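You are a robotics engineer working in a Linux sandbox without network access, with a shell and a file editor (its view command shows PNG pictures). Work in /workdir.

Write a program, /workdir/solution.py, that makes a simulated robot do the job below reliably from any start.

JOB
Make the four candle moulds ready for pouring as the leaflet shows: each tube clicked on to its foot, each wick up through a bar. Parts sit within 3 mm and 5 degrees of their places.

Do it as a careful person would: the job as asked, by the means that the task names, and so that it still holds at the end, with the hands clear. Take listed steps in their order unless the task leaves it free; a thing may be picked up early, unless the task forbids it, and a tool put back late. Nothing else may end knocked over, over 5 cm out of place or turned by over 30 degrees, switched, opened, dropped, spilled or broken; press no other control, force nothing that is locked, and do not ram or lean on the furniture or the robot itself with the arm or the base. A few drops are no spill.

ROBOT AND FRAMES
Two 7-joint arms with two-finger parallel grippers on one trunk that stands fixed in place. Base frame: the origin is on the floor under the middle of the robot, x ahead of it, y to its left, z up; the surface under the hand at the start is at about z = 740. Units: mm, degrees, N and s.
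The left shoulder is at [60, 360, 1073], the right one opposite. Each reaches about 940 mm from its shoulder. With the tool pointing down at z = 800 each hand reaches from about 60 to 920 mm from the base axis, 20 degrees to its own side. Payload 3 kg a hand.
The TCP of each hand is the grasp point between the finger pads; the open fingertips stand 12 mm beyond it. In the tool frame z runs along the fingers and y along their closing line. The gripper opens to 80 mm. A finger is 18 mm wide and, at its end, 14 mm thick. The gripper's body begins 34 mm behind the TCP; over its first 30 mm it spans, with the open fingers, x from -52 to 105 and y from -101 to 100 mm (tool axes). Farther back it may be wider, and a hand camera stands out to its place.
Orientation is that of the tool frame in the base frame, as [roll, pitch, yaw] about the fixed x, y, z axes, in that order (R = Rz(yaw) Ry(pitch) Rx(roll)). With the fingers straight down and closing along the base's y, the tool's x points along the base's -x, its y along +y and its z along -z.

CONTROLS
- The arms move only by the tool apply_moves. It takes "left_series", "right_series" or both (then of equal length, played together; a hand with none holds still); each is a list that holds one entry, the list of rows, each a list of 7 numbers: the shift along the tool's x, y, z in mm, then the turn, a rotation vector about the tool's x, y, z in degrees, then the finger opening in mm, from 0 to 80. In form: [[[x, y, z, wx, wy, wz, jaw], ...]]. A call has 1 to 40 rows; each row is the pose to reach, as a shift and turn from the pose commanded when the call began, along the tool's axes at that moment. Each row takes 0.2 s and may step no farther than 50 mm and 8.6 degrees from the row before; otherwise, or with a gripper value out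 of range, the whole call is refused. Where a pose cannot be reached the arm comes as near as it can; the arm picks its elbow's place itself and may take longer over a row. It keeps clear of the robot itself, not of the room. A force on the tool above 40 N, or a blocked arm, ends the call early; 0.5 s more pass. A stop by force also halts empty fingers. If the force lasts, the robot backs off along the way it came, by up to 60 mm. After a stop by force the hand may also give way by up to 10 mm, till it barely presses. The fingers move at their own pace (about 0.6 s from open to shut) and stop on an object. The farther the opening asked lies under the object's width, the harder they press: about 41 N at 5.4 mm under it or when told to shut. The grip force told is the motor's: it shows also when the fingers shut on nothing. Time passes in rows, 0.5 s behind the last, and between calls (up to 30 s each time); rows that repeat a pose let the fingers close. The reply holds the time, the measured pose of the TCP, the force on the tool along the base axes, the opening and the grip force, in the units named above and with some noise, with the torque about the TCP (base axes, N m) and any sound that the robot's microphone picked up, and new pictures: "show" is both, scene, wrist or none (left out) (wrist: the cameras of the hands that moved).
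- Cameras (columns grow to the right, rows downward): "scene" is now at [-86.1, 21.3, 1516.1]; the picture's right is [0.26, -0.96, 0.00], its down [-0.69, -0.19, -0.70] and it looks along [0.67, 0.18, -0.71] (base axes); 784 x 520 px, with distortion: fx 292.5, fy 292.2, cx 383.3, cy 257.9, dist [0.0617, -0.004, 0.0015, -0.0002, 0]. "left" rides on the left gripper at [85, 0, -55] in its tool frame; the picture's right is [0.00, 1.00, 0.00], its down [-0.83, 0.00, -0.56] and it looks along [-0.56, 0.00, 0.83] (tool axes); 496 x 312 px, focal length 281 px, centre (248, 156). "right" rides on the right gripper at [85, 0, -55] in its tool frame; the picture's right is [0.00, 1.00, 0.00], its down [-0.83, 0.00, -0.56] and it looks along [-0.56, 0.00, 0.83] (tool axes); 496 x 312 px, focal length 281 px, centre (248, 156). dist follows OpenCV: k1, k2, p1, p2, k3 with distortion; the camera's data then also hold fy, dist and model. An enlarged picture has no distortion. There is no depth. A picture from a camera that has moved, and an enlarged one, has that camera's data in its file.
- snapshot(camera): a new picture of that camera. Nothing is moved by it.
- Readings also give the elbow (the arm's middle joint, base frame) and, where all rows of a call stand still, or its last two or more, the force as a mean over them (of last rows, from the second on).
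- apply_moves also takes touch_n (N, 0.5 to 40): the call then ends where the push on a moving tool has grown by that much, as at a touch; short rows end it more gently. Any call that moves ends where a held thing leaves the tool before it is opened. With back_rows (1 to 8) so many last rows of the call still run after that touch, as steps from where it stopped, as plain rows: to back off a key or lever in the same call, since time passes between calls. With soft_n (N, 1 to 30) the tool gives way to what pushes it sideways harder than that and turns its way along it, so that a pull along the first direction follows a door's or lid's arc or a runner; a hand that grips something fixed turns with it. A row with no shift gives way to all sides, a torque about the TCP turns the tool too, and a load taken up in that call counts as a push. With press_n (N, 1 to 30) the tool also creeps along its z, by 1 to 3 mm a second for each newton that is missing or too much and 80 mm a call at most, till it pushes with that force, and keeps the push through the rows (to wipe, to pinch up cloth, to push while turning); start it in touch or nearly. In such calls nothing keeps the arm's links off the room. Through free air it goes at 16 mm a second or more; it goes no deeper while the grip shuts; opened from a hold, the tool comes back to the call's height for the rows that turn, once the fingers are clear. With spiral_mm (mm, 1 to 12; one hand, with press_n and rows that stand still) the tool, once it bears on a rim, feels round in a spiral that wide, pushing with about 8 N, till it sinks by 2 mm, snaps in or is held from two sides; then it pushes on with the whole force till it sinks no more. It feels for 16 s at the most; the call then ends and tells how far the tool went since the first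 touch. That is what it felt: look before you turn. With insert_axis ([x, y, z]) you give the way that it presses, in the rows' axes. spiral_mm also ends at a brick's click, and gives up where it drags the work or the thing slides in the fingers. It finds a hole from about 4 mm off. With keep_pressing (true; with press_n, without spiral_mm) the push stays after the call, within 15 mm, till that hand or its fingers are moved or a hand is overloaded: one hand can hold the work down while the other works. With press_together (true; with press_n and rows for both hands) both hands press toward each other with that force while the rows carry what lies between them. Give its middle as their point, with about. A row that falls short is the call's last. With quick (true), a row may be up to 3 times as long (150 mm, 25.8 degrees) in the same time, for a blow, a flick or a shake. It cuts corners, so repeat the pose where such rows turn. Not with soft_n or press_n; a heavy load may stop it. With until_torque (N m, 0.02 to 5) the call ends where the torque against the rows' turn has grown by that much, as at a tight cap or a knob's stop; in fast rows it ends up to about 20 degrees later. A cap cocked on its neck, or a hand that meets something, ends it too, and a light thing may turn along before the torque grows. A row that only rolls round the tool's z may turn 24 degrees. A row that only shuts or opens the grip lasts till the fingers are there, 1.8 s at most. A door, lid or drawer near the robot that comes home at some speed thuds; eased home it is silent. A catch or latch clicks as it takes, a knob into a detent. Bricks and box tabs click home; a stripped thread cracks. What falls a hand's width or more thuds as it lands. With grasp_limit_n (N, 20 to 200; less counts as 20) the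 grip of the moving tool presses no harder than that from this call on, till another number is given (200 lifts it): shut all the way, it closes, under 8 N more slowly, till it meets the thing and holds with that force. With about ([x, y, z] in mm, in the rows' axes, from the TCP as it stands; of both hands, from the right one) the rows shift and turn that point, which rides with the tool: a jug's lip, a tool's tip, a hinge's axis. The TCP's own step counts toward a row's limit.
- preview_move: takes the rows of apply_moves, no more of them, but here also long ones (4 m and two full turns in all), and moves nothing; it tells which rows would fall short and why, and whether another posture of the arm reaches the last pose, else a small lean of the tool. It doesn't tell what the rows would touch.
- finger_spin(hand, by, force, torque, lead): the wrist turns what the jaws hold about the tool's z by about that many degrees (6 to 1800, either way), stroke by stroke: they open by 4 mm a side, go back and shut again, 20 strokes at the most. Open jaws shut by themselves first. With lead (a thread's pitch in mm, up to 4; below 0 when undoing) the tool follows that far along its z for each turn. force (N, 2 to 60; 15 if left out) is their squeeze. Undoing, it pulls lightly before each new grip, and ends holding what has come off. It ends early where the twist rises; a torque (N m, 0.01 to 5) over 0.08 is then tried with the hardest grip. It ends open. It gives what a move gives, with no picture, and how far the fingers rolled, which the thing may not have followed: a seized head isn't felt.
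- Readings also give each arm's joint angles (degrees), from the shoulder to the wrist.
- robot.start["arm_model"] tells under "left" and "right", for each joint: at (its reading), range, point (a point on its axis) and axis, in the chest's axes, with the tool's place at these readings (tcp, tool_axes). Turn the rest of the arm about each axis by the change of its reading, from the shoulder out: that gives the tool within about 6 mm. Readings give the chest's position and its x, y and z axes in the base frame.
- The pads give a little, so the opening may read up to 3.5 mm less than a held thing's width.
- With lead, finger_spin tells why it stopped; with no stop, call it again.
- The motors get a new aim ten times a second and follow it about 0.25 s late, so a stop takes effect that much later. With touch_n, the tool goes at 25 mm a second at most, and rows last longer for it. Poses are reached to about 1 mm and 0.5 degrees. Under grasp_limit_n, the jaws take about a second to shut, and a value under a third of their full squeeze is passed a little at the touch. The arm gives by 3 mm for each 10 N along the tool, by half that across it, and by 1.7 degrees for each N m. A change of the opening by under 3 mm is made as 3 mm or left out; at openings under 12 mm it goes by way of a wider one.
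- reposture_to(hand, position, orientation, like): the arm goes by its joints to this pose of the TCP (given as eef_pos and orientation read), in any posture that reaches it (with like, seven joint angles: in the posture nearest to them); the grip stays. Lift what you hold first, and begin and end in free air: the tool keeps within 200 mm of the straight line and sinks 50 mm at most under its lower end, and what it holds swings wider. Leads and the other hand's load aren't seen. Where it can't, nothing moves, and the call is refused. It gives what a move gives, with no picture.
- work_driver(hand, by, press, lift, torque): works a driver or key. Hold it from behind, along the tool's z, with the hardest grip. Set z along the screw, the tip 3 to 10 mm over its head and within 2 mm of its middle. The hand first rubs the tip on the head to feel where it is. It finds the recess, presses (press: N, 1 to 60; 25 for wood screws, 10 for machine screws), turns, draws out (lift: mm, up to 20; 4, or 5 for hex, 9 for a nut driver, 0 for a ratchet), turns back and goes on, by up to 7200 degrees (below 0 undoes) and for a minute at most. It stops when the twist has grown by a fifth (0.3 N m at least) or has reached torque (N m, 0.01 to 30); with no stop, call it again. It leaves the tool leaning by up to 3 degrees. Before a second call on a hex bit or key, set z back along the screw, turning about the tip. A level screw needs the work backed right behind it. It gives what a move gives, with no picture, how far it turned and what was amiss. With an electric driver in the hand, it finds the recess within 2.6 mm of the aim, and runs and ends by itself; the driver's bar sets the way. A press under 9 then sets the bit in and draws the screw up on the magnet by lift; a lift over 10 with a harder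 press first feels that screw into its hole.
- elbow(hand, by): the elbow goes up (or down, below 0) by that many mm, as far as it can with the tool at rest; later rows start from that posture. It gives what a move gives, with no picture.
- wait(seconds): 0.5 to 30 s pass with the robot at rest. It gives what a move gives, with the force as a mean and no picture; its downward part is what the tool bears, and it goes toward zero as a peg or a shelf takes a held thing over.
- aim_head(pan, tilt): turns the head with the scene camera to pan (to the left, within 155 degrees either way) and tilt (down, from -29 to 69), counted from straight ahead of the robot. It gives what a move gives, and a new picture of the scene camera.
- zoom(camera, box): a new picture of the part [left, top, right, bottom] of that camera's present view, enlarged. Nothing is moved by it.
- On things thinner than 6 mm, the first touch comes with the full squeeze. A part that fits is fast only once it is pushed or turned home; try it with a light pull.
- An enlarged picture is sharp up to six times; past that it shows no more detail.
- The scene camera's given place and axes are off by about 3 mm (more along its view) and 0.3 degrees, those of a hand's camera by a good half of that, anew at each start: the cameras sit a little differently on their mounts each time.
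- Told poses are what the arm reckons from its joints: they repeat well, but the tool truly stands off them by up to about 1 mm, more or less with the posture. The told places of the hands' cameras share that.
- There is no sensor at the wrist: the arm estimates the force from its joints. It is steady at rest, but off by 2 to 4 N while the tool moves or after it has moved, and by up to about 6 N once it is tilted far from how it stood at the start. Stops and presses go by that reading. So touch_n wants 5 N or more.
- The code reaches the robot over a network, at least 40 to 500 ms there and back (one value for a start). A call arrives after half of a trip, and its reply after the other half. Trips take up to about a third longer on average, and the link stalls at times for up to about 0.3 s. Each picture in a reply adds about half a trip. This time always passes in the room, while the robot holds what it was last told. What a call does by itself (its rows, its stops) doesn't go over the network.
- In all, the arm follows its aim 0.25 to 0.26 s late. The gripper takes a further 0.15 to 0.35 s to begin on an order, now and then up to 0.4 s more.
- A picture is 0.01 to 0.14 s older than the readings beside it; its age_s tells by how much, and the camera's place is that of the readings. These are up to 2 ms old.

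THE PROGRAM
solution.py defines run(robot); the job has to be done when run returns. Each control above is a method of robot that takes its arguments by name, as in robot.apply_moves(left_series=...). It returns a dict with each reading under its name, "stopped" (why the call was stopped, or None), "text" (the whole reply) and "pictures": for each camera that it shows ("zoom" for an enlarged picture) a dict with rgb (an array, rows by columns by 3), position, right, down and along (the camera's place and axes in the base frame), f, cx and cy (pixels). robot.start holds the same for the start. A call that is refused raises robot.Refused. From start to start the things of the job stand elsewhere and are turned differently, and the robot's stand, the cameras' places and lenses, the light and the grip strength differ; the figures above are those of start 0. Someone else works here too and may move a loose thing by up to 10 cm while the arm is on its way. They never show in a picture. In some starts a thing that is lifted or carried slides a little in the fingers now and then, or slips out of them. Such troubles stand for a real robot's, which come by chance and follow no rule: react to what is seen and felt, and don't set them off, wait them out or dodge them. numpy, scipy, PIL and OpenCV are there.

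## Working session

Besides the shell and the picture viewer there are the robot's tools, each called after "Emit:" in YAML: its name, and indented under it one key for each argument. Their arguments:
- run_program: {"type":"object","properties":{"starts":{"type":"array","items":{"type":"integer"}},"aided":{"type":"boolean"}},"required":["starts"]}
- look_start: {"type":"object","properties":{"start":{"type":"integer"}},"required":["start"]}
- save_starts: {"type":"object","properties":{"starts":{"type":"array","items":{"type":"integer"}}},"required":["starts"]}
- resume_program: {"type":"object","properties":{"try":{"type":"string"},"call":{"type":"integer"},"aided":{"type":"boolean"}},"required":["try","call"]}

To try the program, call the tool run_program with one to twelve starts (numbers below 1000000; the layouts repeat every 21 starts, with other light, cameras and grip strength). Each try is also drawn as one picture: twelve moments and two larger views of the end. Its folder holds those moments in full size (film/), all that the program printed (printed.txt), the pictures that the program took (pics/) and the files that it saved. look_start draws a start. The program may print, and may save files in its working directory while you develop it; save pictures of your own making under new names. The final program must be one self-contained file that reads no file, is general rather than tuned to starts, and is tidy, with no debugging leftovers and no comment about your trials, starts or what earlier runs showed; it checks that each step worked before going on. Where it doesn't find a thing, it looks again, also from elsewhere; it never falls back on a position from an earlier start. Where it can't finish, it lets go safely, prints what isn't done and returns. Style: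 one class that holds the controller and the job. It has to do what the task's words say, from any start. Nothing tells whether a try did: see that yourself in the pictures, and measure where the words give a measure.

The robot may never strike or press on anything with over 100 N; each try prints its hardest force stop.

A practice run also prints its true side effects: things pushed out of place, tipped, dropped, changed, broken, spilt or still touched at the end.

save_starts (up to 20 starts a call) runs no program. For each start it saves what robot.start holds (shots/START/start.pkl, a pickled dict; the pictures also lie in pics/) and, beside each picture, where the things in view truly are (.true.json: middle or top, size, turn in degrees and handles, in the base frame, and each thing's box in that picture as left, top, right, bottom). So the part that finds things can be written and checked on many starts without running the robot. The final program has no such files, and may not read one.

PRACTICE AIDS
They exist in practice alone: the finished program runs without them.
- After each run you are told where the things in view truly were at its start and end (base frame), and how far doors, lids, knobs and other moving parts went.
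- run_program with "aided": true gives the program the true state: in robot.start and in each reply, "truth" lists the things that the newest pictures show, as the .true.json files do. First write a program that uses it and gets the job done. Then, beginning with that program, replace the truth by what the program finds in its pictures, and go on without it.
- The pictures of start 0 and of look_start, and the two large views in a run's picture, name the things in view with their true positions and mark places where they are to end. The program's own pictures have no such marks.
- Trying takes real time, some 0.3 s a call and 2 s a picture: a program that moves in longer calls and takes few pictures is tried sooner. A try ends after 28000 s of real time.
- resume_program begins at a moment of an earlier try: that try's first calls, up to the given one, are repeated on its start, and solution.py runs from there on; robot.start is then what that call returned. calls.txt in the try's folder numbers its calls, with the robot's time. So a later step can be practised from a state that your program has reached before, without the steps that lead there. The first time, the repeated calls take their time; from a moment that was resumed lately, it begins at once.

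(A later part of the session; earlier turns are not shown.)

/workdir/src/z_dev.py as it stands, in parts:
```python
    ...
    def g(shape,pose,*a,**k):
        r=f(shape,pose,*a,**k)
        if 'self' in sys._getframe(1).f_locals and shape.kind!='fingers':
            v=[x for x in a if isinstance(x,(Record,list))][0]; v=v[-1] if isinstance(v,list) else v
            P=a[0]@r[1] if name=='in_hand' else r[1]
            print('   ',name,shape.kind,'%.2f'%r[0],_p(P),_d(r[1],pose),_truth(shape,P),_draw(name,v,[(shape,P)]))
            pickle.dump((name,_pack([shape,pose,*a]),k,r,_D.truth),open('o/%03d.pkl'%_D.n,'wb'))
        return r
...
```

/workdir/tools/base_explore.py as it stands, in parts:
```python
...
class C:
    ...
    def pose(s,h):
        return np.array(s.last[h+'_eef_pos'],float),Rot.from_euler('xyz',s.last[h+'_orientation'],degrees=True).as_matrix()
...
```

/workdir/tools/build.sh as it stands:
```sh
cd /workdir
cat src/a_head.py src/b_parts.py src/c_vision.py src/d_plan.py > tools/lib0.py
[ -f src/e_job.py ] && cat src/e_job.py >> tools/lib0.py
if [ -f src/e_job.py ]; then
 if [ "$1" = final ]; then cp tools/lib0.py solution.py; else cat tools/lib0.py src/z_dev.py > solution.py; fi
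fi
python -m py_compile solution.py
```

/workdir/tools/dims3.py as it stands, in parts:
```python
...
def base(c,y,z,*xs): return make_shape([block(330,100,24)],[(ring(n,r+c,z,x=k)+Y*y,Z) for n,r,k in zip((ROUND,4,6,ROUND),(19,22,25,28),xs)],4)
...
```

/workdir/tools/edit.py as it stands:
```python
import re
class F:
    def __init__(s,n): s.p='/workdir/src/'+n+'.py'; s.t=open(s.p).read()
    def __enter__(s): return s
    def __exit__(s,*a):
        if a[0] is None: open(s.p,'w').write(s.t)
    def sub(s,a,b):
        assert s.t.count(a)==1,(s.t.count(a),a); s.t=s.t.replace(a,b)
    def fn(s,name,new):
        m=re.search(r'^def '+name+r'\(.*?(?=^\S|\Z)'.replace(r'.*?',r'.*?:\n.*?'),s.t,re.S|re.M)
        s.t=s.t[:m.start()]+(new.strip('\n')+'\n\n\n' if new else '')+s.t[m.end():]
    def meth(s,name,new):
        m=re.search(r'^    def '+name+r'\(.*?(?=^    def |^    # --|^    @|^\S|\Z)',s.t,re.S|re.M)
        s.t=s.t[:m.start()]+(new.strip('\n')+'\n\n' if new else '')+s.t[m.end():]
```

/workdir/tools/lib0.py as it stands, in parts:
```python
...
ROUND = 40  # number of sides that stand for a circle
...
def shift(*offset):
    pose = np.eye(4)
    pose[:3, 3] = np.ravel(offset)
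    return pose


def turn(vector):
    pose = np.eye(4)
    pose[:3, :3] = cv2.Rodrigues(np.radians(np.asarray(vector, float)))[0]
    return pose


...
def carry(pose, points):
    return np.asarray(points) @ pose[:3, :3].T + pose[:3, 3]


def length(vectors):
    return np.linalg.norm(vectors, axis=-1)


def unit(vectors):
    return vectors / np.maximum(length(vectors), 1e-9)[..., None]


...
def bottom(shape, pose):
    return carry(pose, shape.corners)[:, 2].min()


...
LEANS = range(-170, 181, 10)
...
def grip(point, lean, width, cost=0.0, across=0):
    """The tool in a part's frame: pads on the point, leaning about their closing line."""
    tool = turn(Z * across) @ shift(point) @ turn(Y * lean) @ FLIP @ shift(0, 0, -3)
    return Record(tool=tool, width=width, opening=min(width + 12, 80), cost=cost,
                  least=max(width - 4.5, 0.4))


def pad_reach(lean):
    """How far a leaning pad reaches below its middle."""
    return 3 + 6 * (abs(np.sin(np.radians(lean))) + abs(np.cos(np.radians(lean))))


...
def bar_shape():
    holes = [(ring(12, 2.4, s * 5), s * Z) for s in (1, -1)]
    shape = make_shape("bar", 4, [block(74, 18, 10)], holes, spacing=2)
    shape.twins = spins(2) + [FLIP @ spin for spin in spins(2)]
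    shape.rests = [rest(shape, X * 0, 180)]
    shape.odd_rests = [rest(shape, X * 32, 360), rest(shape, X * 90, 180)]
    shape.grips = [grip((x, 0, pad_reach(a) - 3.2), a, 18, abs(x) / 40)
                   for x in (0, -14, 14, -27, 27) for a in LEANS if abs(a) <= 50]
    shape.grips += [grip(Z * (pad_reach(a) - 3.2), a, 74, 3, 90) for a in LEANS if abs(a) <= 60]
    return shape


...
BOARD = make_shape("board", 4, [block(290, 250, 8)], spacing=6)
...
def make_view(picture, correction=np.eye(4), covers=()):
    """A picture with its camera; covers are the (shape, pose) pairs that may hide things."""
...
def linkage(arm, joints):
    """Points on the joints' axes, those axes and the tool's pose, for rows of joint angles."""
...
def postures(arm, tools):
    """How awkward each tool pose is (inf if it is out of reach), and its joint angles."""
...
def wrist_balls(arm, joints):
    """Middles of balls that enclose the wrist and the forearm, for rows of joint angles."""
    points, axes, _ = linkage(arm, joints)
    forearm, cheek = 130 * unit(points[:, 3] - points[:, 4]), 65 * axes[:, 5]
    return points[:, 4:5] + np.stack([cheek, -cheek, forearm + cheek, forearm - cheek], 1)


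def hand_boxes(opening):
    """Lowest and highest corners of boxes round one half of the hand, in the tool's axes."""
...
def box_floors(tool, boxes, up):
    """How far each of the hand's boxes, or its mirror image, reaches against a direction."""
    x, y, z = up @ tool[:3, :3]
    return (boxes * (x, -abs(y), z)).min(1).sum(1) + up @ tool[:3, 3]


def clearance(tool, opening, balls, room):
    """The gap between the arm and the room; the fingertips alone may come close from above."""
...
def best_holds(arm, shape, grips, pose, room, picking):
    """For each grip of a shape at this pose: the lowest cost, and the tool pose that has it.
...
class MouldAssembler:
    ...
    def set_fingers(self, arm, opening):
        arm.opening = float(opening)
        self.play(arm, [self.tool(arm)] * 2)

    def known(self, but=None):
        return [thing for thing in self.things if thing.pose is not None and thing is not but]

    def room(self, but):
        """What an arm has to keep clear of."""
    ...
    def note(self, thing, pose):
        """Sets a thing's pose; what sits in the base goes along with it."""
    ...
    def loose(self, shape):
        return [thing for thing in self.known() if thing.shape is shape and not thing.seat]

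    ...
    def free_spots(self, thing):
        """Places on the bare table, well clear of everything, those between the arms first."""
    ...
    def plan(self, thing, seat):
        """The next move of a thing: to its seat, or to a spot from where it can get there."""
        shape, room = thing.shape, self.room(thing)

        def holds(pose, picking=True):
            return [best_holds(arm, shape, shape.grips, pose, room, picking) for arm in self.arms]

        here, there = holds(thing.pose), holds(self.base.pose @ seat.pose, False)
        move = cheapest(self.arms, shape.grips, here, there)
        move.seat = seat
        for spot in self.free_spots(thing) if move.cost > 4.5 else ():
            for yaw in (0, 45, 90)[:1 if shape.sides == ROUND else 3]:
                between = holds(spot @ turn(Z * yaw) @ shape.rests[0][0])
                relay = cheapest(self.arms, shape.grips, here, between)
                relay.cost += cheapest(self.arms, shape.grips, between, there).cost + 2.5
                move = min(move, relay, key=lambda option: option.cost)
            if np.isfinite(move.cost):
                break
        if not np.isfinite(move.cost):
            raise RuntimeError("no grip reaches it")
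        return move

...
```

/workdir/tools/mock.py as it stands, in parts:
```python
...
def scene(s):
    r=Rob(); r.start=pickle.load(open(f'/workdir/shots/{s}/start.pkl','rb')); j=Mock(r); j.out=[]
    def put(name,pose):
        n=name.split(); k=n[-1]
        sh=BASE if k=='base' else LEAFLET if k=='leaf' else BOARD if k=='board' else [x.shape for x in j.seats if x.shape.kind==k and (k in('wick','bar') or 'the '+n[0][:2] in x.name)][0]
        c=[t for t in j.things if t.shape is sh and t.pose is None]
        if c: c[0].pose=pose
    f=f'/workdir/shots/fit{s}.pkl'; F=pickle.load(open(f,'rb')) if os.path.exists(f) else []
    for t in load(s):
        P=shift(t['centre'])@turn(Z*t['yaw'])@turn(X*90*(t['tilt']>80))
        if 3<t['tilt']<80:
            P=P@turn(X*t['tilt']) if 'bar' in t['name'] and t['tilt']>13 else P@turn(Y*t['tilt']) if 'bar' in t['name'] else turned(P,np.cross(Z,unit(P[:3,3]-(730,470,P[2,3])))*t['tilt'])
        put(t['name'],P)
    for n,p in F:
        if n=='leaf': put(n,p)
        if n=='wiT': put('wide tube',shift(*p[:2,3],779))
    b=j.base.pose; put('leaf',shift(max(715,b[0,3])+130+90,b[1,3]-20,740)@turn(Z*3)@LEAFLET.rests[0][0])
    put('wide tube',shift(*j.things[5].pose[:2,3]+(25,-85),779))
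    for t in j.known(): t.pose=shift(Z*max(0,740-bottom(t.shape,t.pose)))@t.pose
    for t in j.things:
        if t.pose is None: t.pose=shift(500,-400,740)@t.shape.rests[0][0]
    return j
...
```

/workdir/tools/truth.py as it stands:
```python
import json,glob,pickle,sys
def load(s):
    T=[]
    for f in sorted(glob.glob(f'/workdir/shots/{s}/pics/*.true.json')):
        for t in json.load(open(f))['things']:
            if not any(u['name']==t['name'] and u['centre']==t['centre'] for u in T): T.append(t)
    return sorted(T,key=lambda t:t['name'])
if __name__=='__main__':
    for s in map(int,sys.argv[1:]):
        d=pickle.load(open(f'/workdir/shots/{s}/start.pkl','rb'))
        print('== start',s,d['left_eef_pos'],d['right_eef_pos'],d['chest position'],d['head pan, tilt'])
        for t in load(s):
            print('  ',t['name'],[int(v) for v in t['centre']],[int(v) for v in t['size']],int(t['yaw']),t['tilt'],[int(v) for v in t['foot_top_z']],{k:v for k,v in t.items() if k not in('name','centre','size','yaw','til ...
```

```bash
cd /workdir && cat > /tmp/e.py <<'E'
import sys; sys.path.insert(0,'/workdir/tools')
from edit import F
with F('b_parts') as f:
    f.sub('''    return Record(tool=tool, width=width, opening=min(width + 12, 80), cost=cost,
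                  least=max(width - 4.5, 0.4))''','''    return Record(tool=tool, width=width, cost=cost, least=max(width - 4.5, 0.4),
                  wide=min(width + 12, 80), ajar=max(width + 6, 15))''')
    f.sub('grip(Z * (top - 14), a, 2.31 * radius, 1, 30) for a in (-50, -40, 40, 50)]','grip(Z * (top - 8), a, 2.31 * radius, 1, 30) for a in (-48, -38, 38, 48)]')
with F('d_plan') as f:
    f.sub('''        for k in np.argsort(strain[i]):
''','''        opening = hold.wide if picking else hold.ajar
        for k in np.argsort(strain[i]):
''')
    f.sub('''                    gap = min(gap, clearance(shift(way) @ tool, hold.opening, balls[i, k] + way,
                                             room))''','''                    gap = min(gap, clearance(shift(way) @ tool, opening, balls[i, k] + way, room))''')
with F('e_job') as f:
    f.sub('self.set_fingers(arm, arm.grip.opening)','self.set_fingers(arm, arm.grip.ajar)')
    f.t=f.t.replace('move.grip.opening','move.grip.wide')
E
python /tmp/e.py && bash tools/build.sh && cat > /tmp/t.py <<'E'
import sys; sys.path.insert(0,'/workdir/tools')
from mock import *
np.set_printoptions(precision=1,suppress=True,linewidth=250)
def upto(s,n):
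    j=scene(s)
    for seat in j.seats[:n]:
        t=j.loose(seat.shape)[0]; t.seat=seat; j.note(t,j.base.pose@seat.pose)
    return j
for n in (12,13,14,15):
  j=upto(2,n); seat=j.seats[n]; sh=seat.shape; print(seat.name)
  t=j.loose(sh)[0]; room=j.room(t); P=j.base.pose@seat.pose
  for arm in j.arms: print(arm.name,best_holds(arm,sh,sh.grips,P,room,False)[0].reshape(-1,1)[:55].reshape(5,11).min(0),best_holds(arm,sh,sh.grips,P,room,False)[0][55:])
print([s[:2,3] for s in j.free_spots(t)])
E
python /tmp/t.py; tools/mk 2 13
```

```text
bar of the wide mould
left [inf inf 2.2 0.6 0.2 1.4 0.4 1.3 9.5 inf inf] [inf inf inf inf inf inf inf inf inf inf inf inf inf]
right [1.5 1.  0.8 1.2 1.9 1.8 0.3 0.3 0.6 1.1 1.6] [inf inf inf inf inf inf inf inf inf inf inf inf inf]
bar of the hexagon mould
left [inf 4.2 2.3 0.8 0.6 0.8 0.2 1.  4.9 inf inf] [inf inf inf inf inf inf inf inf inf inf inf inf inf]
right [inf 5.3 4.3 5.3 6.5 inf 2.2 0.8 1.5 inf inf] [inf inf inf inf inf inf inf inf inf inf inf inf inf]
bar of the square mould
left [4.4 1.6 0.9 0.6 0.1 0.1 0.2 0.4 0.7 2.  inf] [inf inf inf inf inf inf inf inf inf inf inf inf inf]
right [inf inf inf inf inf inf inf inf inf inf inf] [inf inf inf inf inf inf inf inf inf inf inf inf inf]
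bar of the slim mould
left [1.4 0.9 0.5 0.3 0.1 0.1 0.2 0.4 0.7 1.1 1.6] [inf inf 4.6 0.9 0.2 0.1 0.  0.1 0.2 1.4 4.2 inf inf]
right [inf inf inf inf inf inf inf inf inf inf inf] [inf inf inf inf inf inf inf inf inf inf inf inf inf]
[array([520.,   0.]), array([440., -80.]), array([440.,  80.])]
2 The:r38/38(4)w56 Tsq:l30/30(5) Tsl:R20/20(4),l0/0 Bsq:R10/10(4),FAIL:no grip reaches it Bsl:R0/0(3),FAIL:no grip reaches it 36s
13 The:r38/38(5)w56 Tsq:r40/40(3) Bwi:R20/20(9)w74,FAIL:no grip reaches it Bhe:FAIL:no grip reaches it Bsl:R0/0,FAIL:no grip reaches it 41s
```

```bash
cd /workdir && cat > /tmp/e.py <<'E'
import sys; sys.path.insert(0,'/workdir/tools')
from edit import F
with F('b_parts') as f:
    f.sub('''    shape.grips += [grip(Z * (pad_reach(a) - 3.2), a, 74, 3, 90) for a in LEANS if abs(a) <= 60]''',
'''    shape.grips += [grip(Z * (pad_reach(a) - depth), a, width, cost, across)
                    for depth, width, cost, across in ((0.5, 18, 2, 0), (3.2, 74, 3, 90),
                                                       (0.5, 74, 5, 90))
                    for a in LEANS if abs(a) <= 60]''')
with F('e_job') as f:
    f.sub('''        shape, room = thing.shape, self.room(thing)

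''','''        shape, room = thing.shape, self.room(thing)
        thing.pose = shift(Z * max(self.table - bottom(shape, thing.pose), 0)) @ thing.pose

''')
E
python /tmp/e.py && bash tools/build.sh && tools/mk $(seq 0 20)
```

```text
0 Fsq:FAIL:no grip reaches it Twi:r40/40(3) The:r38/38(4)w56 Tsq:r40/40(5) Tsl:R30/30(5),l0/0 Bsq:R12/10(8)w74,l0/0 Bsl:R0/0,l0/0 35s
1 The:r38/38(4)w56 Tsq:l30/30(5) Tsl:FAIL:no grip reaches it Bsl:R15/0(5),l0/0 30s
2 The:r38/38(4)w56 Tsq:l30/30(5) Tsl:R20/20(4),l0/0 Bsq:R10/10(4),l0/0 Bsl:R0/0(3),l0/0 34s
3 Fwi:FAIL:no grip reaches it The:r38/38(6)w56 Tsq:r40/40(3) Bsl:R10/10(4),l0/0 29s
4 The:r38/38(6)w56 Tsq:l30/30(5) Bwi:l20/20(5),FAIL:the left arm has no clear way 32s
5 The:r38/38(4)w56 Tsq:R20/20(6),l20/20(3) Bwi:R18/10(10)w74,l10/10 Bhe:FAIL:no grip reaches it Bsq:R0/0,l0/0 Bsl:R8/0(3),l0/0 44s
6 Fhe:FAIL:the left arm has no clear way The:l38/38(8)w56 Tsq:l30/30(3) Bhe:R20/20(5),l10/10 Bsl:R0/0(3),l0/0 34s
7 Fwi:L27/40(7),l10/10 Fsq:FAIL:no grip reaches it The:r38/38(6)w56 Tsq:r40/40(6) Tsl:FAIL:no grip reaches it Bsl:R0/0(3),l0/0 36s
8 The:r38/38(4)w56 Tsq:l30/30(5) Tsl:R40/50(6),l0/0 28s
9 The:r38/38(5)w56 Tsq:r30/30(4) Tsl:R10/10(4),l10/10 29s
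10 Twi:FAIL:the right arm has no clear way The:r38/38(5)w56 Tsq:r20/20(3) Bhe:FAIL:no grip reaches it Bsq:R1/40(9)w74,l0/0 Bsl:R20/20(5),l0/0 43s
11 Twi:r40/40(3) The:r38/38(7)w56 Tsq:r20/20(3) Tsl:FAIL:no grip reaches it Bsl:R20/20(5),l0/0 35s
12 The:r38/38(4)w56 Tsq:r30/30(4) Tsl:R10/10(4),l0/0 Bhe:L0/0(6)w74,r10/10 Bsl:FAIL:no grip reaches it 38s
13 The:r38/38(5)w56 Tsq:r40/40(3) Bwi:R20/20(9)w74,l10/10 Bsl:R0/0,l0/0 39s
14 The:r38/38(5)w56 Tsq:l20/20(3) Tsl:R10/10(4),l0/0 Bsl:R0/0(4),l0/0 36s
15 Fwi:FAIL:no grip reaches it Fsq:l20/20(4) Twi:r40/40(4) The:l38/38(7)w56 Tsq:R30/30(8),l20/20(3) Tsl:R20/20(4),l0/0 Bsq:R0/10(3),l0/0 34s
16 Fsq:FAIL:no grip reaches it Twi:r40/40(3) The:R0/0(7),r38/38(4)w56 Tsq:l30/30(3) Bsl:R0/0(3),l0/0 39s
17 The:l38/38(8)w56 Tsq:l20/20(3) Tsl:l20/70(5) 26s
18 The:l38/38(4)w56 Tsq:l30/30(3) 24s
19 The:r38/38(5)w56 Tsq:l30/30(3) Tsl:R0/0(3),l0/0 Bwi:L0/0(7)w74,l10/10 Bsq:R25/20(7),l0/0 Bsl:R14/0(3),l0/0 48s
20 Twi:l40/40(5) The:l38/38(5)w56 Tsq:r20/20(3) Tsl:r30/60(4) 27s
```

```bash
cd /workdir && cat > tools/why.py <<'E'
import sys; sys.path.insert(0,'/workdir/tools')
from mock import *
np.set_printoptions(precision=1,suppress=True,linewidth=250)
def nearest(j,seat): return min(j.loose(seat.shape),key=lambda t:length((t.pose-j.base.pose@seat.pose)[:3,3]))
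def upto(s,n):
    j=scene(s)
    for seat in j.seats[:n]:
        t=nearest(j,seat); t.seat=seat; j.note(t,j.base.pose@seat.pose)
    return j
if __name__=='__main__':
  for a in sys.argv[1:]:
    s,n=map(int,a.split(':')); j=upto(s,n); seat=j.seats[n]; sh=seat.shape; t=nearest(j,seat); room=j.room(t)
    arm=min(j.arms,key=lambda a:length(t.pose[:2,3]-a.points[0,:2])); d=t.pose[:2,3]-arm.points[0,:2]
    tools=t.pose@np.array(sh.twins)@np.array([g.tool for g in sh.grips])[:,None]
    st=postures(arm,tools.reshape(-1,4,4))[0]
    print(s,seat.name,t.pose[:3,3],'d%.0f bearing%.0f'%(length(d),np.degrees(np.arctan2(d[1],d[0]))),'x',t.pose[:3,0],'z',t.pose[:3,2],'reach',np.isfinite(st).sum(),'clear',np.isfinite(best_holds(arm,sh,sh.grips,t.pose,room,True)[0]).sum(),
      'near',[(o.shape.kind,int(length(carry(o.pose,o.shape.cloud)[:,None]-carry(t.pose,sh.cloud[::5])).min())) for o in j.known(t) if o.shape is not BOARD and length(carry(o.pose,o.shape.cloud)-t.pose[:3,3]).min()<90])
E
python tools/why.py 0:2 3:0 7:2 15:0 16:2 1:11 7:11 11:11 5:13 10:13 12:15
```

```text
0 foot of the square mould [948. 341. 758.] d888 bearing-1 x [-0.5 -0.8  0. ] z [ 0.1 -0.1  1. ] reach 0 clear 0 near [('leaflet', 32)]
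3 foot of the wide mould [913.  600.  753.5] d886 bearing16 x [-0.2  1.   0. ] z [0. 0. 1.] reach 9 clear 0 near []
7 foot of the square mould [914. 429. 761.] d857 bearing5 x [-0.4  0.9  0. ] z [0. 0. 1.] reach 10 clear 0 near []
15 foot of the wide mould [881. 688. 761.] d884 bearing22 x [0.7 0.8 0. ] z [0. 0. 1.] reach 19 clear 0 near []
16 foot of the square mould [935.  446.  753.5] d879 bearing6 x [-0.7  0.7  0. ] z [0. 0. 1.] reach 0 clear 0 near []
1 tube of the slim mould [ 870.  -307.   758.2] d812 bearing4 x [-1.  -0.1  0. ] z [-0.1  1.   0. ] reach 168 clear 0 near []
7 tube of the slim mould [ 949.  -330.   758.2] d889 bearing2 x [-0.8 -0.5  0. ] z [-0.5  0.8  0. ] reach 49 clear 0 near []
11 tube of the slim mould [ 523.  -345.   758.2] d463 bearing2 x [ 0.3 -1.   0. ] z [-1.  -0.3  0. ] reach 548 clear 0 near [('bar', 41)]
5 bar of the hexagon mould [863. 158. 745.] d828 bearing-14 x [-0.4 -0.9  0. ] z [0. 0. 1.] reach 18 clear 0 near [('base', 25), ('leaflet', 34), ('tube', 59), ('foot', 52), ('foot', 54)]
10 bar of the hexagon mould [ 489. -277.  745.] d437 bearing11 x [ 1.  -0.1  0. ] z [0. 0. 1.] reach 150 clear 0 near []
12 bar of the slim mould [ 546. -386.  745.] d487 bearing-3 x [-1.  -0.3  0. ] z [0. 0. 1.] reach 150 clear 0 near []
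```

```bash
cd /workdir && cat > /tmp/t.py <<'E'
import sys; sys.path.insert(0,'/workdir/tools')
from why import *
j=scene(0); arm=j.arms[0]; print(arm.points[0],arm.limits)
for lean in (30,40,45,50,55,60,70):
    g=grip(Z*(pad_reach(lean)-3.8),-lean,56)
    ds=np.arange(820,930,1.0)
    for sgn in (0,180):
      T=np.array([shift(arm.points[0,0]+d,360,753.5)@turn(Z*sgn)@g.tool for d in ds])
      st,q=postures(arm,T); ok=np.isfinite(st)
      if ok.any(): print(lean,sgn,ds[ok].max(),q[ok][-1],'floors',box_floors(T[0],hand_boxes(68),Z)-740)
j=upto(1,11); seat=j.seats[11]; t=nearest(j,seat); room=j.room(t); print([ (b.pose[:3,3],b.pose[:2,0]) for b in j.things[2:4]], [x for x in load(1) if 'slim' in x['name']])
E
python /tmp/t.py; for s in 0 1 3 7 15 16 20 21 22; do python -c "
import pickle;d=pickle.load(open('/workdir/shots/$s/start.pkl','rb'));print($s,d['chest position'],d['chest axes'][0])"; done
```

```text
[  60.1  360.  1072.8] [[-164.  -99. -164.    6. -164.  -33. -209.]
 [ 164.   99.  164.  174.  164.  179.  119.]]
30 0 875.0 [   0.    82.7    0.    39.1   -0.    28.2 -180. ] floors [  8.6  15.9  25.8  42.4  57.7  35.1 100.7 121.1  98.4  89.4]
40 0 887.0 [   0.    85.5    0.    39.    -0.    15.5 -180. ] floors [  8.5  14.7  23.3  36.   47.3  23.1 106.4 129.9  93.8  71.7]
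45 0 890.0 [   0.    87.3    0.    38.4   -0.     9.2 -180. ] floors [  8.5  14.1  21.9  32.5  41.7  16.9 108.2 132.9  90.5  62.2]
50 0 890.0 [   0.    88.8   -0.    38.7   -0.     2.5 -180. ] floors [  8.5  13.5  20.4  28.8  35.8  10.8 109.2 135.   86.6  52.3]
55 0 888.0 [   0.    90.6   -0.    38.4   -0.    -4.  -180. ] floors [  8.5  12.9  18.9  25.1  29.8   4.6 109.5 136.2  82.2  42. ]
60 0 881.0 [   0.    90.8   -0.    41.2    0.   -12.1 -180. ] floors [  8.6  12.2  17.4  21.2  23.7  -1.5 109.1 136.5  77.2  31.6]
[(array([ 500., -400.,  744.]), array([1., 0.])), (array([ 500., -400.,  744.]), array([1., 0.]))] [{'name': 'slim mould foot', 'centre': [712.0, 538.0, 761.0], 'size': [38.0, 38.0, 27.0], 'yaw': -55.0, 'tilt': 0, 'foot_top_z': [748.0, 775.0], 'box': [412, 166, 442, 191]}, {'name': 'slim mould tube', 'centre': [870.0, -307.0, 758.0], 'size': [36.0, 36.0, 96.0], 'yaw': -173.0, 'tilt': 90, 'foot_top_z': [733.0, 783.0], 'box': [0, 229, 5, 245]}]
0 [0.2, -0.0, 1072.8] [1.0, 0.0004, 0.0]
1 [-0.1, -0.0, 1072.9] [1.0, 0.0004, 0.0]
3 [-0.1, 0.1, 1073.0] [1.0, 0.0004, 0.0]
7 [0.0, -0.0, 1072.8] [1.0, 0.0004, 0.0]
15 [-0.0, -0.1, 1073.0] [1.0, 0.0004, 0.0]
16 [0.0, -0.2, 1073.1] [1.0, 0.0004, 0.0]
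20 [-0.0, 0.1, 1073.0] [1.0, 0.0, 0.0]
21 [-0.0, -0.2, 1072.9] [1.0, 0.0, 0.0]
22 [0.1, -0.1, 1072.9] [1.0, 0.0004, 0.0]
```

```bash
cd /workdir && cat > /tmp/t.py <<'E'
import sys; sys.path.insert(0,'/workdir/tools')
from why import *
for s,n in ((3,0),(7,2),(1,11)):
    j=upto(s,n); seat=j.seats[n]; sh=seat.shape; t=nearest(j,seat); room=j.room(t)
    arm=min(j.arms,key=lambda a:length(t.pose[:2,3]-a.points[0,:2])); print(s,room.wall)
    for gi,g in enumerate(sh.grips):
        T=t.pose@np.array(sh.twins)@g.tool; st,q=postures(arm,T); b=wrist_balls(arm,q); k=st.argmin()
        if np.isfinite(st[k]) and (s!=1 or gi%15 in (0,14)): print('  ',gi,'%.1f'%st[k],T[k,:3,2],T[k,:3,1],'gap %.1f'%clearance(T[k],g.wide,b[k],room),box_floors(T[k],hand_boxes(g.wide),Z)-740,b[k][:,2])
E
python /tmp/t.py
```

```text
3 [   -1.     -0.     -0.  -1086.6]
   0 6.4 [ 0.7  0.3 -0.6] [ 0.5 -0.9  0. ] gap -29.4 [  8.5  13.5  20.4  28.8  35.8  10.8 109.2 135.   86.6  52.3] [871.7 812.2 928.2 868.7]
   1 5.4 [ 0.6  0.1 -0.8] [ 0.2 -1.   0. ] gap -6.7 [  8.5  14.7  23.3  36.   47.3  23.1 106.4 129.9  93.8  71.7] [861.8 869.3 911.9 919.4]
   9 4.8 [ 0.6  0.1 -0.8] [-0.2  1.   0. ] gap -5.1 [ 8.5 14.7 23.3 36.  47.3 70.  -4.8 -5.1 16.6 71.7] [859.9 872.3 909.8 922.2]
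   10 6.0 [ 0.8 -0.  -0.6] [0.1 1.  0. ] gap -25.8 [  8.5  13.5  20.4  28.8  35.8  66.7 -23.3 -25.8  -5.3  52.3] [817.4 900.3 869.  951.9]
7 [   -1.     -0.     -0.  -1136.4]
   0 4.2 [ 0.7  0.3 -0.6] [ 0.4 -0.9  0. ] gap -53.1 [ 16.   21.   27.9  36.3  43.3  18.3 116.7 142.5  94.1  59.8] [893.6 821.2 963.7 891.2]
   1 2.2 [ 0.6  0.2 -0.8] [ 0.4 -0.9  0. ] gap -64.6 [ 16.   22.2  30.8  43.5  54.8  30.6 113.9 137.4 101.3  79.2] [910.1 859.2 977.  926.1]
   2 2.1 [ 0.5  0.2 -0.9] [ 0.4 -0.9  0. ] gap -22.1 [ 16.1  23.4  33.3  49.9  65.2  42.6 108.2 128.6 105.9  96.9] [926.8 896.1 983.2 952.5]
   8 1.7 [ 0.5  0.2 -0.9] [-0.4  0.9  0. ] gap -22.1 [16.1 23.4 33.3 49.9 65.2 79.1 21.7 23.6 45.9 96.9] [926.8 896.1 983.2 952.5]
   9 1.9 [ 0.6  0.2 -0.8] [-0.4  0.9  0. ] gap -64.5 [16.  22.2 30.8 43.5 54.8 77.5  2.7  2.4 24.1 79.2] [910.1 859.2 977.  926.1]
   10 3.9 [ 0.7  0.3 -0.6] [-0.4  0.9  0. ] gap -53.2 [ 16.   21.   27.9  36.3  43.3  74.2 -15.8 -18.3   2.2  59.8] [893.7 821.2 963.7 891.2]
   16 7.4 [ 0.8  0.3 -0.5] [ 0.4 -0.9  0. ] gap -53.9 [  3.7   7.3  12.5  16.3  18.8  -6.4 104.2 131.6  72.3  26.7] [847.  767.3 915.5 835.9]
   17 2.5 [ 0.6  0.2 -0.8] [ 0.4 -0.9  0. ] gap -64.7 [  3.3   9.6  18.1  30.8  42.2  17.9 101.2 124.7  88.6  66.6] [898.1 846.6 965.2 913.6]
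   21 2.2 [ 0.6  0.2 -0.8] [-0.4  0.9  0. ] gap -64.7 [  3.3   9.6  18.1  30.8  42.2  64.9 -10.  -10.3  11.5  66.6] [898.2 846.6 965.2 913.6]
   22 7.1 [ 0.8  0.3 -0.5] [-0.4  0.9  0. ] gap -53.8 [  3.7   7.3  12.5  16.3  18.8  56.8 -45.6 -50.3 -31.6  26.7] [847.1 767.3 915.6 835.9]
1 [   -1.     -0.     -0.  -1084.5]
   0 1.1 [ 0.4  0.4 -0.8] [-0.9 -0.1 -0.5] gap 0.0 [-11.4  -6.9  -0.9  -9.4   6.8  53.3  21.7  25.3  46.   66.2] [ 952.8  879.7 1021.1  948. ]
   14 0.7 [ 0.3 -0.3 -0.9] [-1.  -0.1 -0.3] gap 0.0 [ -3.1   3.4  12.2  18.2  36.3  38.7  83.8 100.   92.5  86.7] [ 912.2  964.6  968.6 1021. ]
   15 1.1 [ 0.4  0.4 -0.8] [-0.9 -0.1 -0.5] gap 0.0 [-11.4  -6.9  -0.9  -9.4   6.8  53.3  21.7  25.3  46.   66.2] [ 953.4  880.1 1021.1  947.7]
   29 0.8 [ 0.3 -0.3 -0.9] [-1.  -0.1 -0.3] gap 0.0 [ -3.1   3.4  12.2  18.2  36.3  38.7  83.8 100.   92.5  86.7] [ 912.5  965.1  968.6 1021.1]
   30 1.1 [ 0.4  0.4 -0.8] [-0.9 -0.1 -0.5] gap 0.0 [-11.4  -6.9  -0.9  -9.4   6.8  53.3  21.7  25.3  46.   66.2] [ 953.9  880.4 1020.9  947.4]
   44 0.8 [ 0.3 -0.3 -0.9] [-1.  -0.1 -0.3] gap 0.0 [ -3.1   3.4  12.2  18.2  36.3  38.7  83.8 100.   92.5  86.7] [ 912.8  965.5  968.5 1021.1]
```

```bash
cd /workdir && cat > /tmp/t.py <<'E'
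import sys; sys.path.insert(0,'/workdir/tools')
from why import *
ims=[]
for s in (0,2,9,13):
    j=scene(s); p=j.robot.start['pictures']['scene']; v=M.make_view(p); im=cv2.resize(p['rgb'],None,fx=2,fy=2,interpolation=cv2.INTER_CUBIC)
    def pr(P):
        L=(P-v.camera[:3,3])@v.camera[:3,:3]
        return cv2.projectPoints(L,np.zeros(3),np.zeros(3),np.array([[p['f'],0,p['cx']],[0,p['f'],p['cy']],[0,0,1]]),np.array(p['dist']))[0][:,0]*2
    for arm in j.arms:
        pts,ax,_=linkage(arm,np.array([j.state[arm.name+'_joint angles']])); pts,ax=pts[0],ax[0]
        f=unit(pts[3]-pts[4]); print(arm.name,ax[5],ax[4],f)
        for k,col in ((0,(255,0,0)),(75,(0,160,0)),(-75,(0,0,255))):
          for d in (0,90,180):
            c=pts[4]+k*ax[5]-d*ax[4]*np.sign(-ax[4]@f); e=unit(c-v.camera[:3,3]); a=unit(np.cross(e,Z)); b=np.cross(e,a)
            t=np.linspace(0,6.28,40); cv2.polylines(im,[pr(c+56*(np.outer(np.cos(t),a)+np.outer(np.sin(t),b))).astype(np.int32)],True,col,1)
    ims.append(im[:450])
cv2.imwrite('pics/m.png',np.vstack(ims[:3])[...,::-1])
E
python /tmp/t.py
```

```text
left [0.3 1.  0. ] [-0.9  0.3  0.4] [-0.9  0.3  0.2]
right [-0.1  1.  -0. ] [ 0.8  0.1 -0.5] [-0.9 -0.1  0.4]
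left [ 0.3  1.  -0. ] [-0.8  0.2  0.6] [-0.9  0.2  0.4]
right [-0.3  1.  -0. ] [ 0.9  0.2 -0.5] [-0.9 -0.3  0.3]
left [0.4 0.9 0. ] [-0.8  0.3  0.5] [-0.9  0.3  0.3]
right [-0.  1.  0.] [ 0.9  0.  -0.4] [-1.  -0.   0.2]
left [0.3 0.9 0. ] [-0.7  0.3  0.7] [-0.8  0.3  0.5]
right [-0.1  1.   0. ] [ 0.7  0.1 -0.7] [-0.8 -0.1  0.5]
```

View /workdir/pics/m.png

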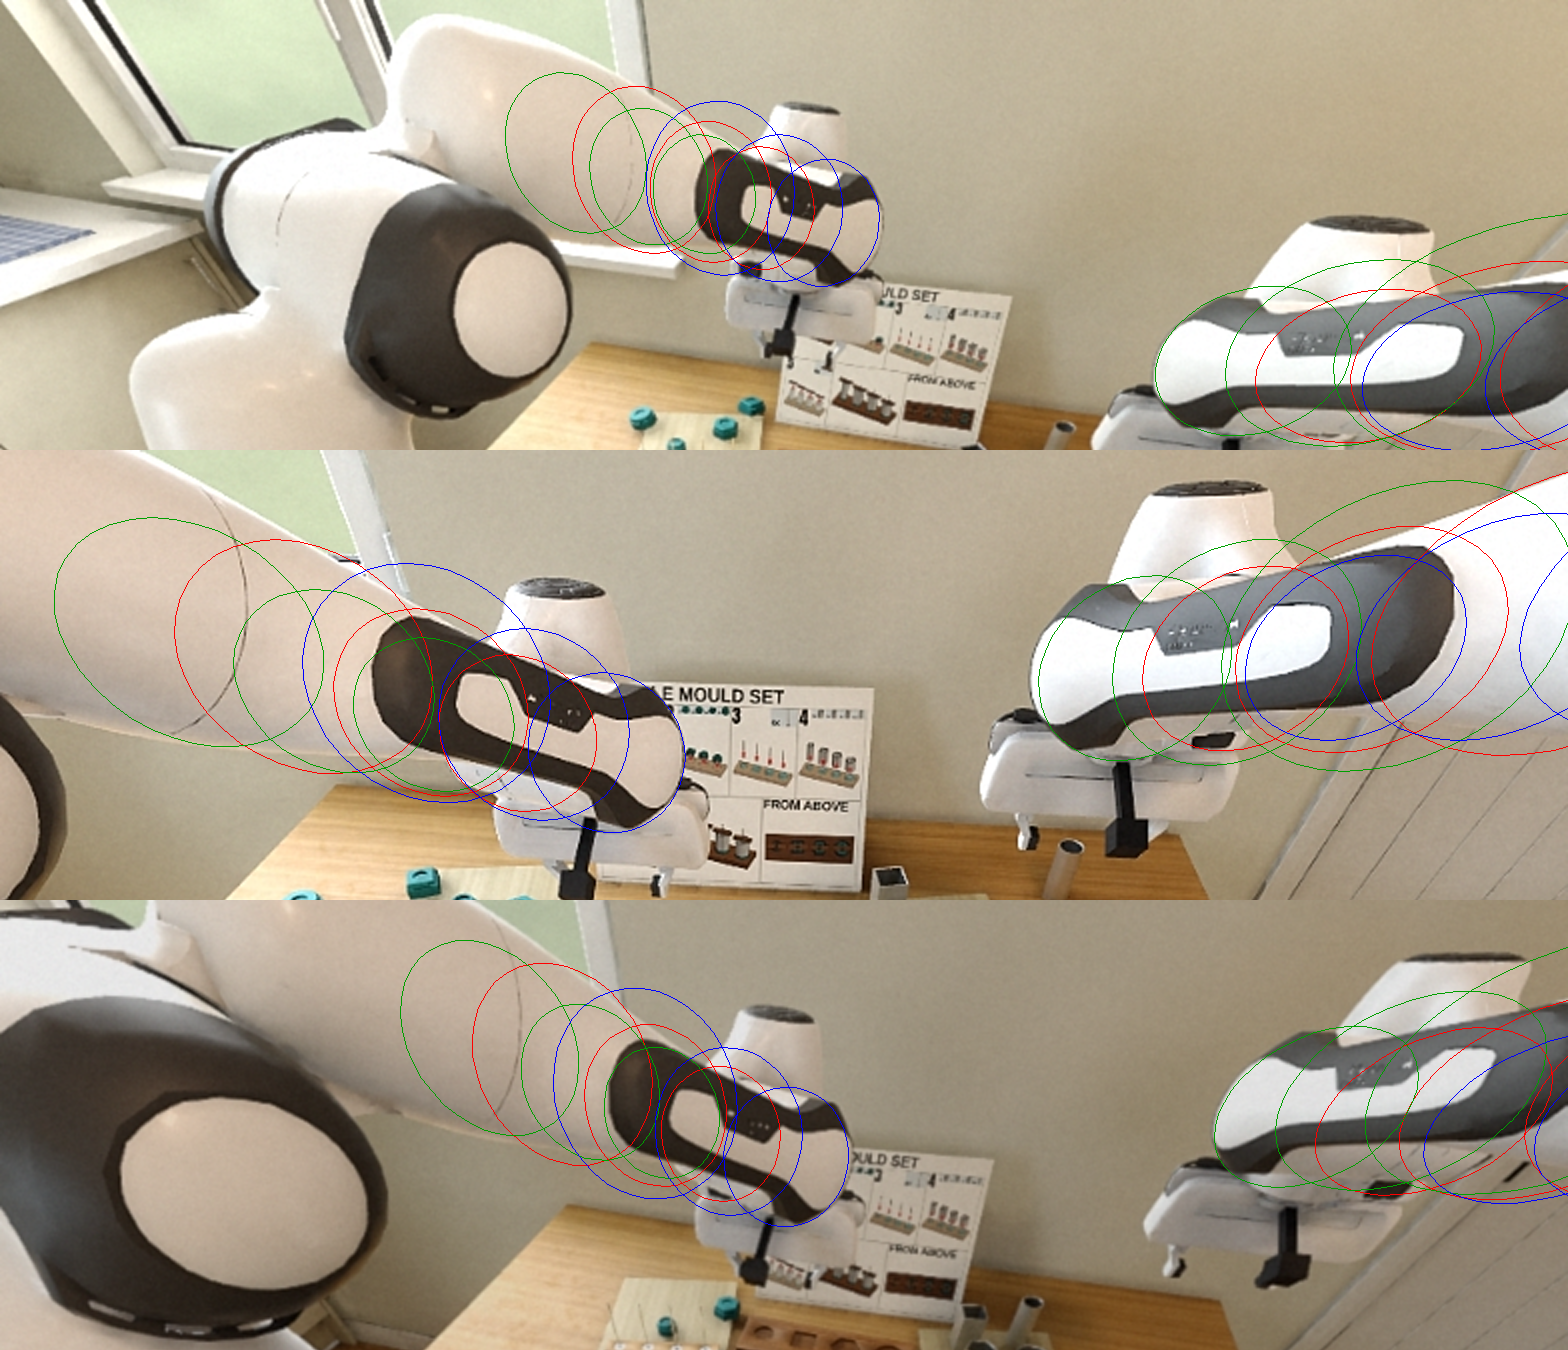

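```bash
cd /workdir && cat > /tmp/e.py <<'E'
import sys; sys.path.insert(0,'/workdir/tools')
from edit import F
with F('d_plan') as f:
    f.fn('wrist_balls','''
def wrist_balls(arm, joints):
    """Middles of balls that enclose the wrist and the forearm, for rows of joint angles."""
    points, axes, _ = linkage(arm, joints)
    places = [(0, 0), (60, 0), (130, 0), (200, 0), (260, 0), (0, -70), (60, -65), (130, -55)]
    return points[:, 4:5] + arm.side * np.array(places) @ axes[:, 4:6]
''')
    f.sub("FINGER_BOXES = 3  # the first rows of hand_boxes","FINGER_BOXES = 3  # the first rows of hand_boxes\nBALL = 60         # radius of the balls round the forearm")
    f.sub('''    high = points[points[:, 2] > balls[:, 2].min() - 95]''','''    high = points[points[:, 2] > balls[:, 2].min() - BALL - 25]''')
    f.sub('''               length(high[:, None] - balls).min(initial=95) - 70,
               balls[:, 2].min() - 70 - room.table)''','''               length(high[:, None] - balls).min(initial=np.inf) - BALL,
               balls[:, 2].min() - BALL - room.table)''')
    f.sub('''[(-50, 0, -290), (50, 50, -105)]])''','''[(-50, 0, -290), (50, 50, -105)],
                     [(-25, 0, -150), (25, 95, -105)]])''')
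with F('b_parts') as f:
    f.sub('''    shape.grips += [grip(Z * -5, a, 2 * radius, 1.5) for a in LEANS if a % 20 == 0]
''','''    shape.grips += [grip(Z * -5, a, 2 * radius, 1.5) for a in LEANS if a % 20 == 0]
    shape.grips += [grip((-short, 0, pad_reach(a) - 8), a, 2 * radius, short / 3)
                    for short in (6, 11, 18)[:2 + (sides == 4)] for a in FAR_LEANS]
    if sides != ROUND:
        shape.grips += [grip((-6, 0, pad_reach(a) - 8), a, 2 * radius / np.cos(np.pi / sides), 5,
                             180 / sides) for a in FAR_LEANS]
''')
    f.sub("FLIP = turn","FAR_LEANS = range(-50, -20, 5)  # for things at the end of the reach\nFLIP = turn")
    f.sub('''    if sides == 6:
''','''    shape.grips += [grip((5 * np.sign(a), 0, top - 8), a, 2 * radius, 2)
                    for a in LEANS if 40 <= abs(a) <= 70]
    if sides == 6:  # by two edges, since in the row no flat leaves room for the hand
''')
E
python /tmp/e.py && python - <<'E'
import re
t=open('/workdir/tools/mock.py').read()
t=t.replace("t.pose=shift(500,-400,740)@","t.pose=shift(500,-900,740)@")
open('/workdir/tools/mock.py','w').write(t)
E
bash tools/build.sh && python tools/why.py 0:2 3:0 7:2 15:0 16:2 1:11 7:11 11:11 5:13 10:13 12:15
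```

```text
0 foot of the square mould [948. 341. 758.] d888 bearing-1 x [-0.5 -0.8  0. ] z [ 0.1 -0.1  1. ] reach 1 clear 0 near [('leaflet', 32)]
3 foot of the wide mould [913.  600.  753.5] d886 bearing16 x [-0.2  1.   0. ] z [0. 0. 1.] reach 31 clear 2 near []
7 foot of the square mould [914. 429. 761.] d857 bearing5 x [-0.4  0.9  0. ] z [0. 0. 1.] reach 28 clear 0 near []
15 foot of the wide mould [881. 688. 761.] d884 bearing22 x [0.7 0.8 0. ] z [0. 0. 1.] reach 50 clear 0 near []
16 foot of the square mould [935.  446.  753.5] d879 bearing6 x [-0.7  0.7  0. ] z [0. 0. 1.] reach 11 clear 0 near []
1 tube of the slim mould [ 870.  -307.   758.2] d812 bearing4 x [-1.  -0.1  0. ] z [-0.1  1.   0. ] reach 220 clear 5 near []
7 tube of the slim mould [ 949.  -330.   758.2] d889 bearing2 x [-0.8 -0.5  0. ] z [-0.5  0.8  0. ] reach 66 clear 0 near []
11 tube of the slim mould [ 523.  -345.   758.2] d463 bearing2 x [ 0.3 -1.   0. ] z [-1.  -0.3  0. ] reach 679 clear 24 near [('bar', 41)]
5 bar of the hexagon mould [863. 158. 745.] d828 bearing-14 x [-0.4 -0.9  0. ] z [0. 0. 1.] reach 18 clear 0 near [('base', 25), ('leaflet', 34), ('tube', 59), ('foot', 52), ('foot', 54)]
10 bar of the hexagon mould [ 489. -277.  745.] d437 bearing11 x [ 1.  -0.1  0. ] z [0. 0. 1.] reach 150 clear 72 near []
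12 bar of the slim mould [ 546. -386.  745.] d487 bearing-3 x [-1.  -0.3  0. ] z [0. 0. 1.] reach 150 clear 72 near []
```

```bash
cd /workdir && cat > tools/top.py <<'E'
import sys; sys.path.insert(0,'/workdir/tools')
from why import *
def top(j,sc=.36):
    im=np.full((int(650*sc),int(1450*sc),3),255,np.uint8)
    px=lambda P:(np.c_[900-P[:,1],1080-P[:,0]]*sc).astype(np.int32)
    col=dict(board=(200,230,240),base=(60,100,160),leaflet=(200,200,200),tube=(90,90,90),foot=(150,150,0),wick=(0,0,255),bar=(200,0,200))
    for t in sorted(j.known(),key=lambda t:-t.shape.radius):
        cv2.fillConvexPoly(im,cv2.convexHull(px(carry(t.pose,t.shape.corners))),col[t.shape.kind])
    for a in j.arms: cv2.circle(im,tuple(px(a.points[:1])[0].tolist()),int(850*sc),(0,0,0),1)
    cv2.rectangle(im,(0,0),(im.shape[1]-1,im.shape[0]-1),0); return im
if __name__=='__main__':
    ims=[]
    for s in range(21):
        im=top(scene(s)); cv2.putText(im,str(s),(5,20),0,.7,0,2); ims.append(im)
    cv2.imwrite('/workdir/pics/m.png',np.vstack([np.hstack(ims[i:i+3]) for i in range(0,21,3)]))
E
python tools/top.py
```

```text
(no output)
```

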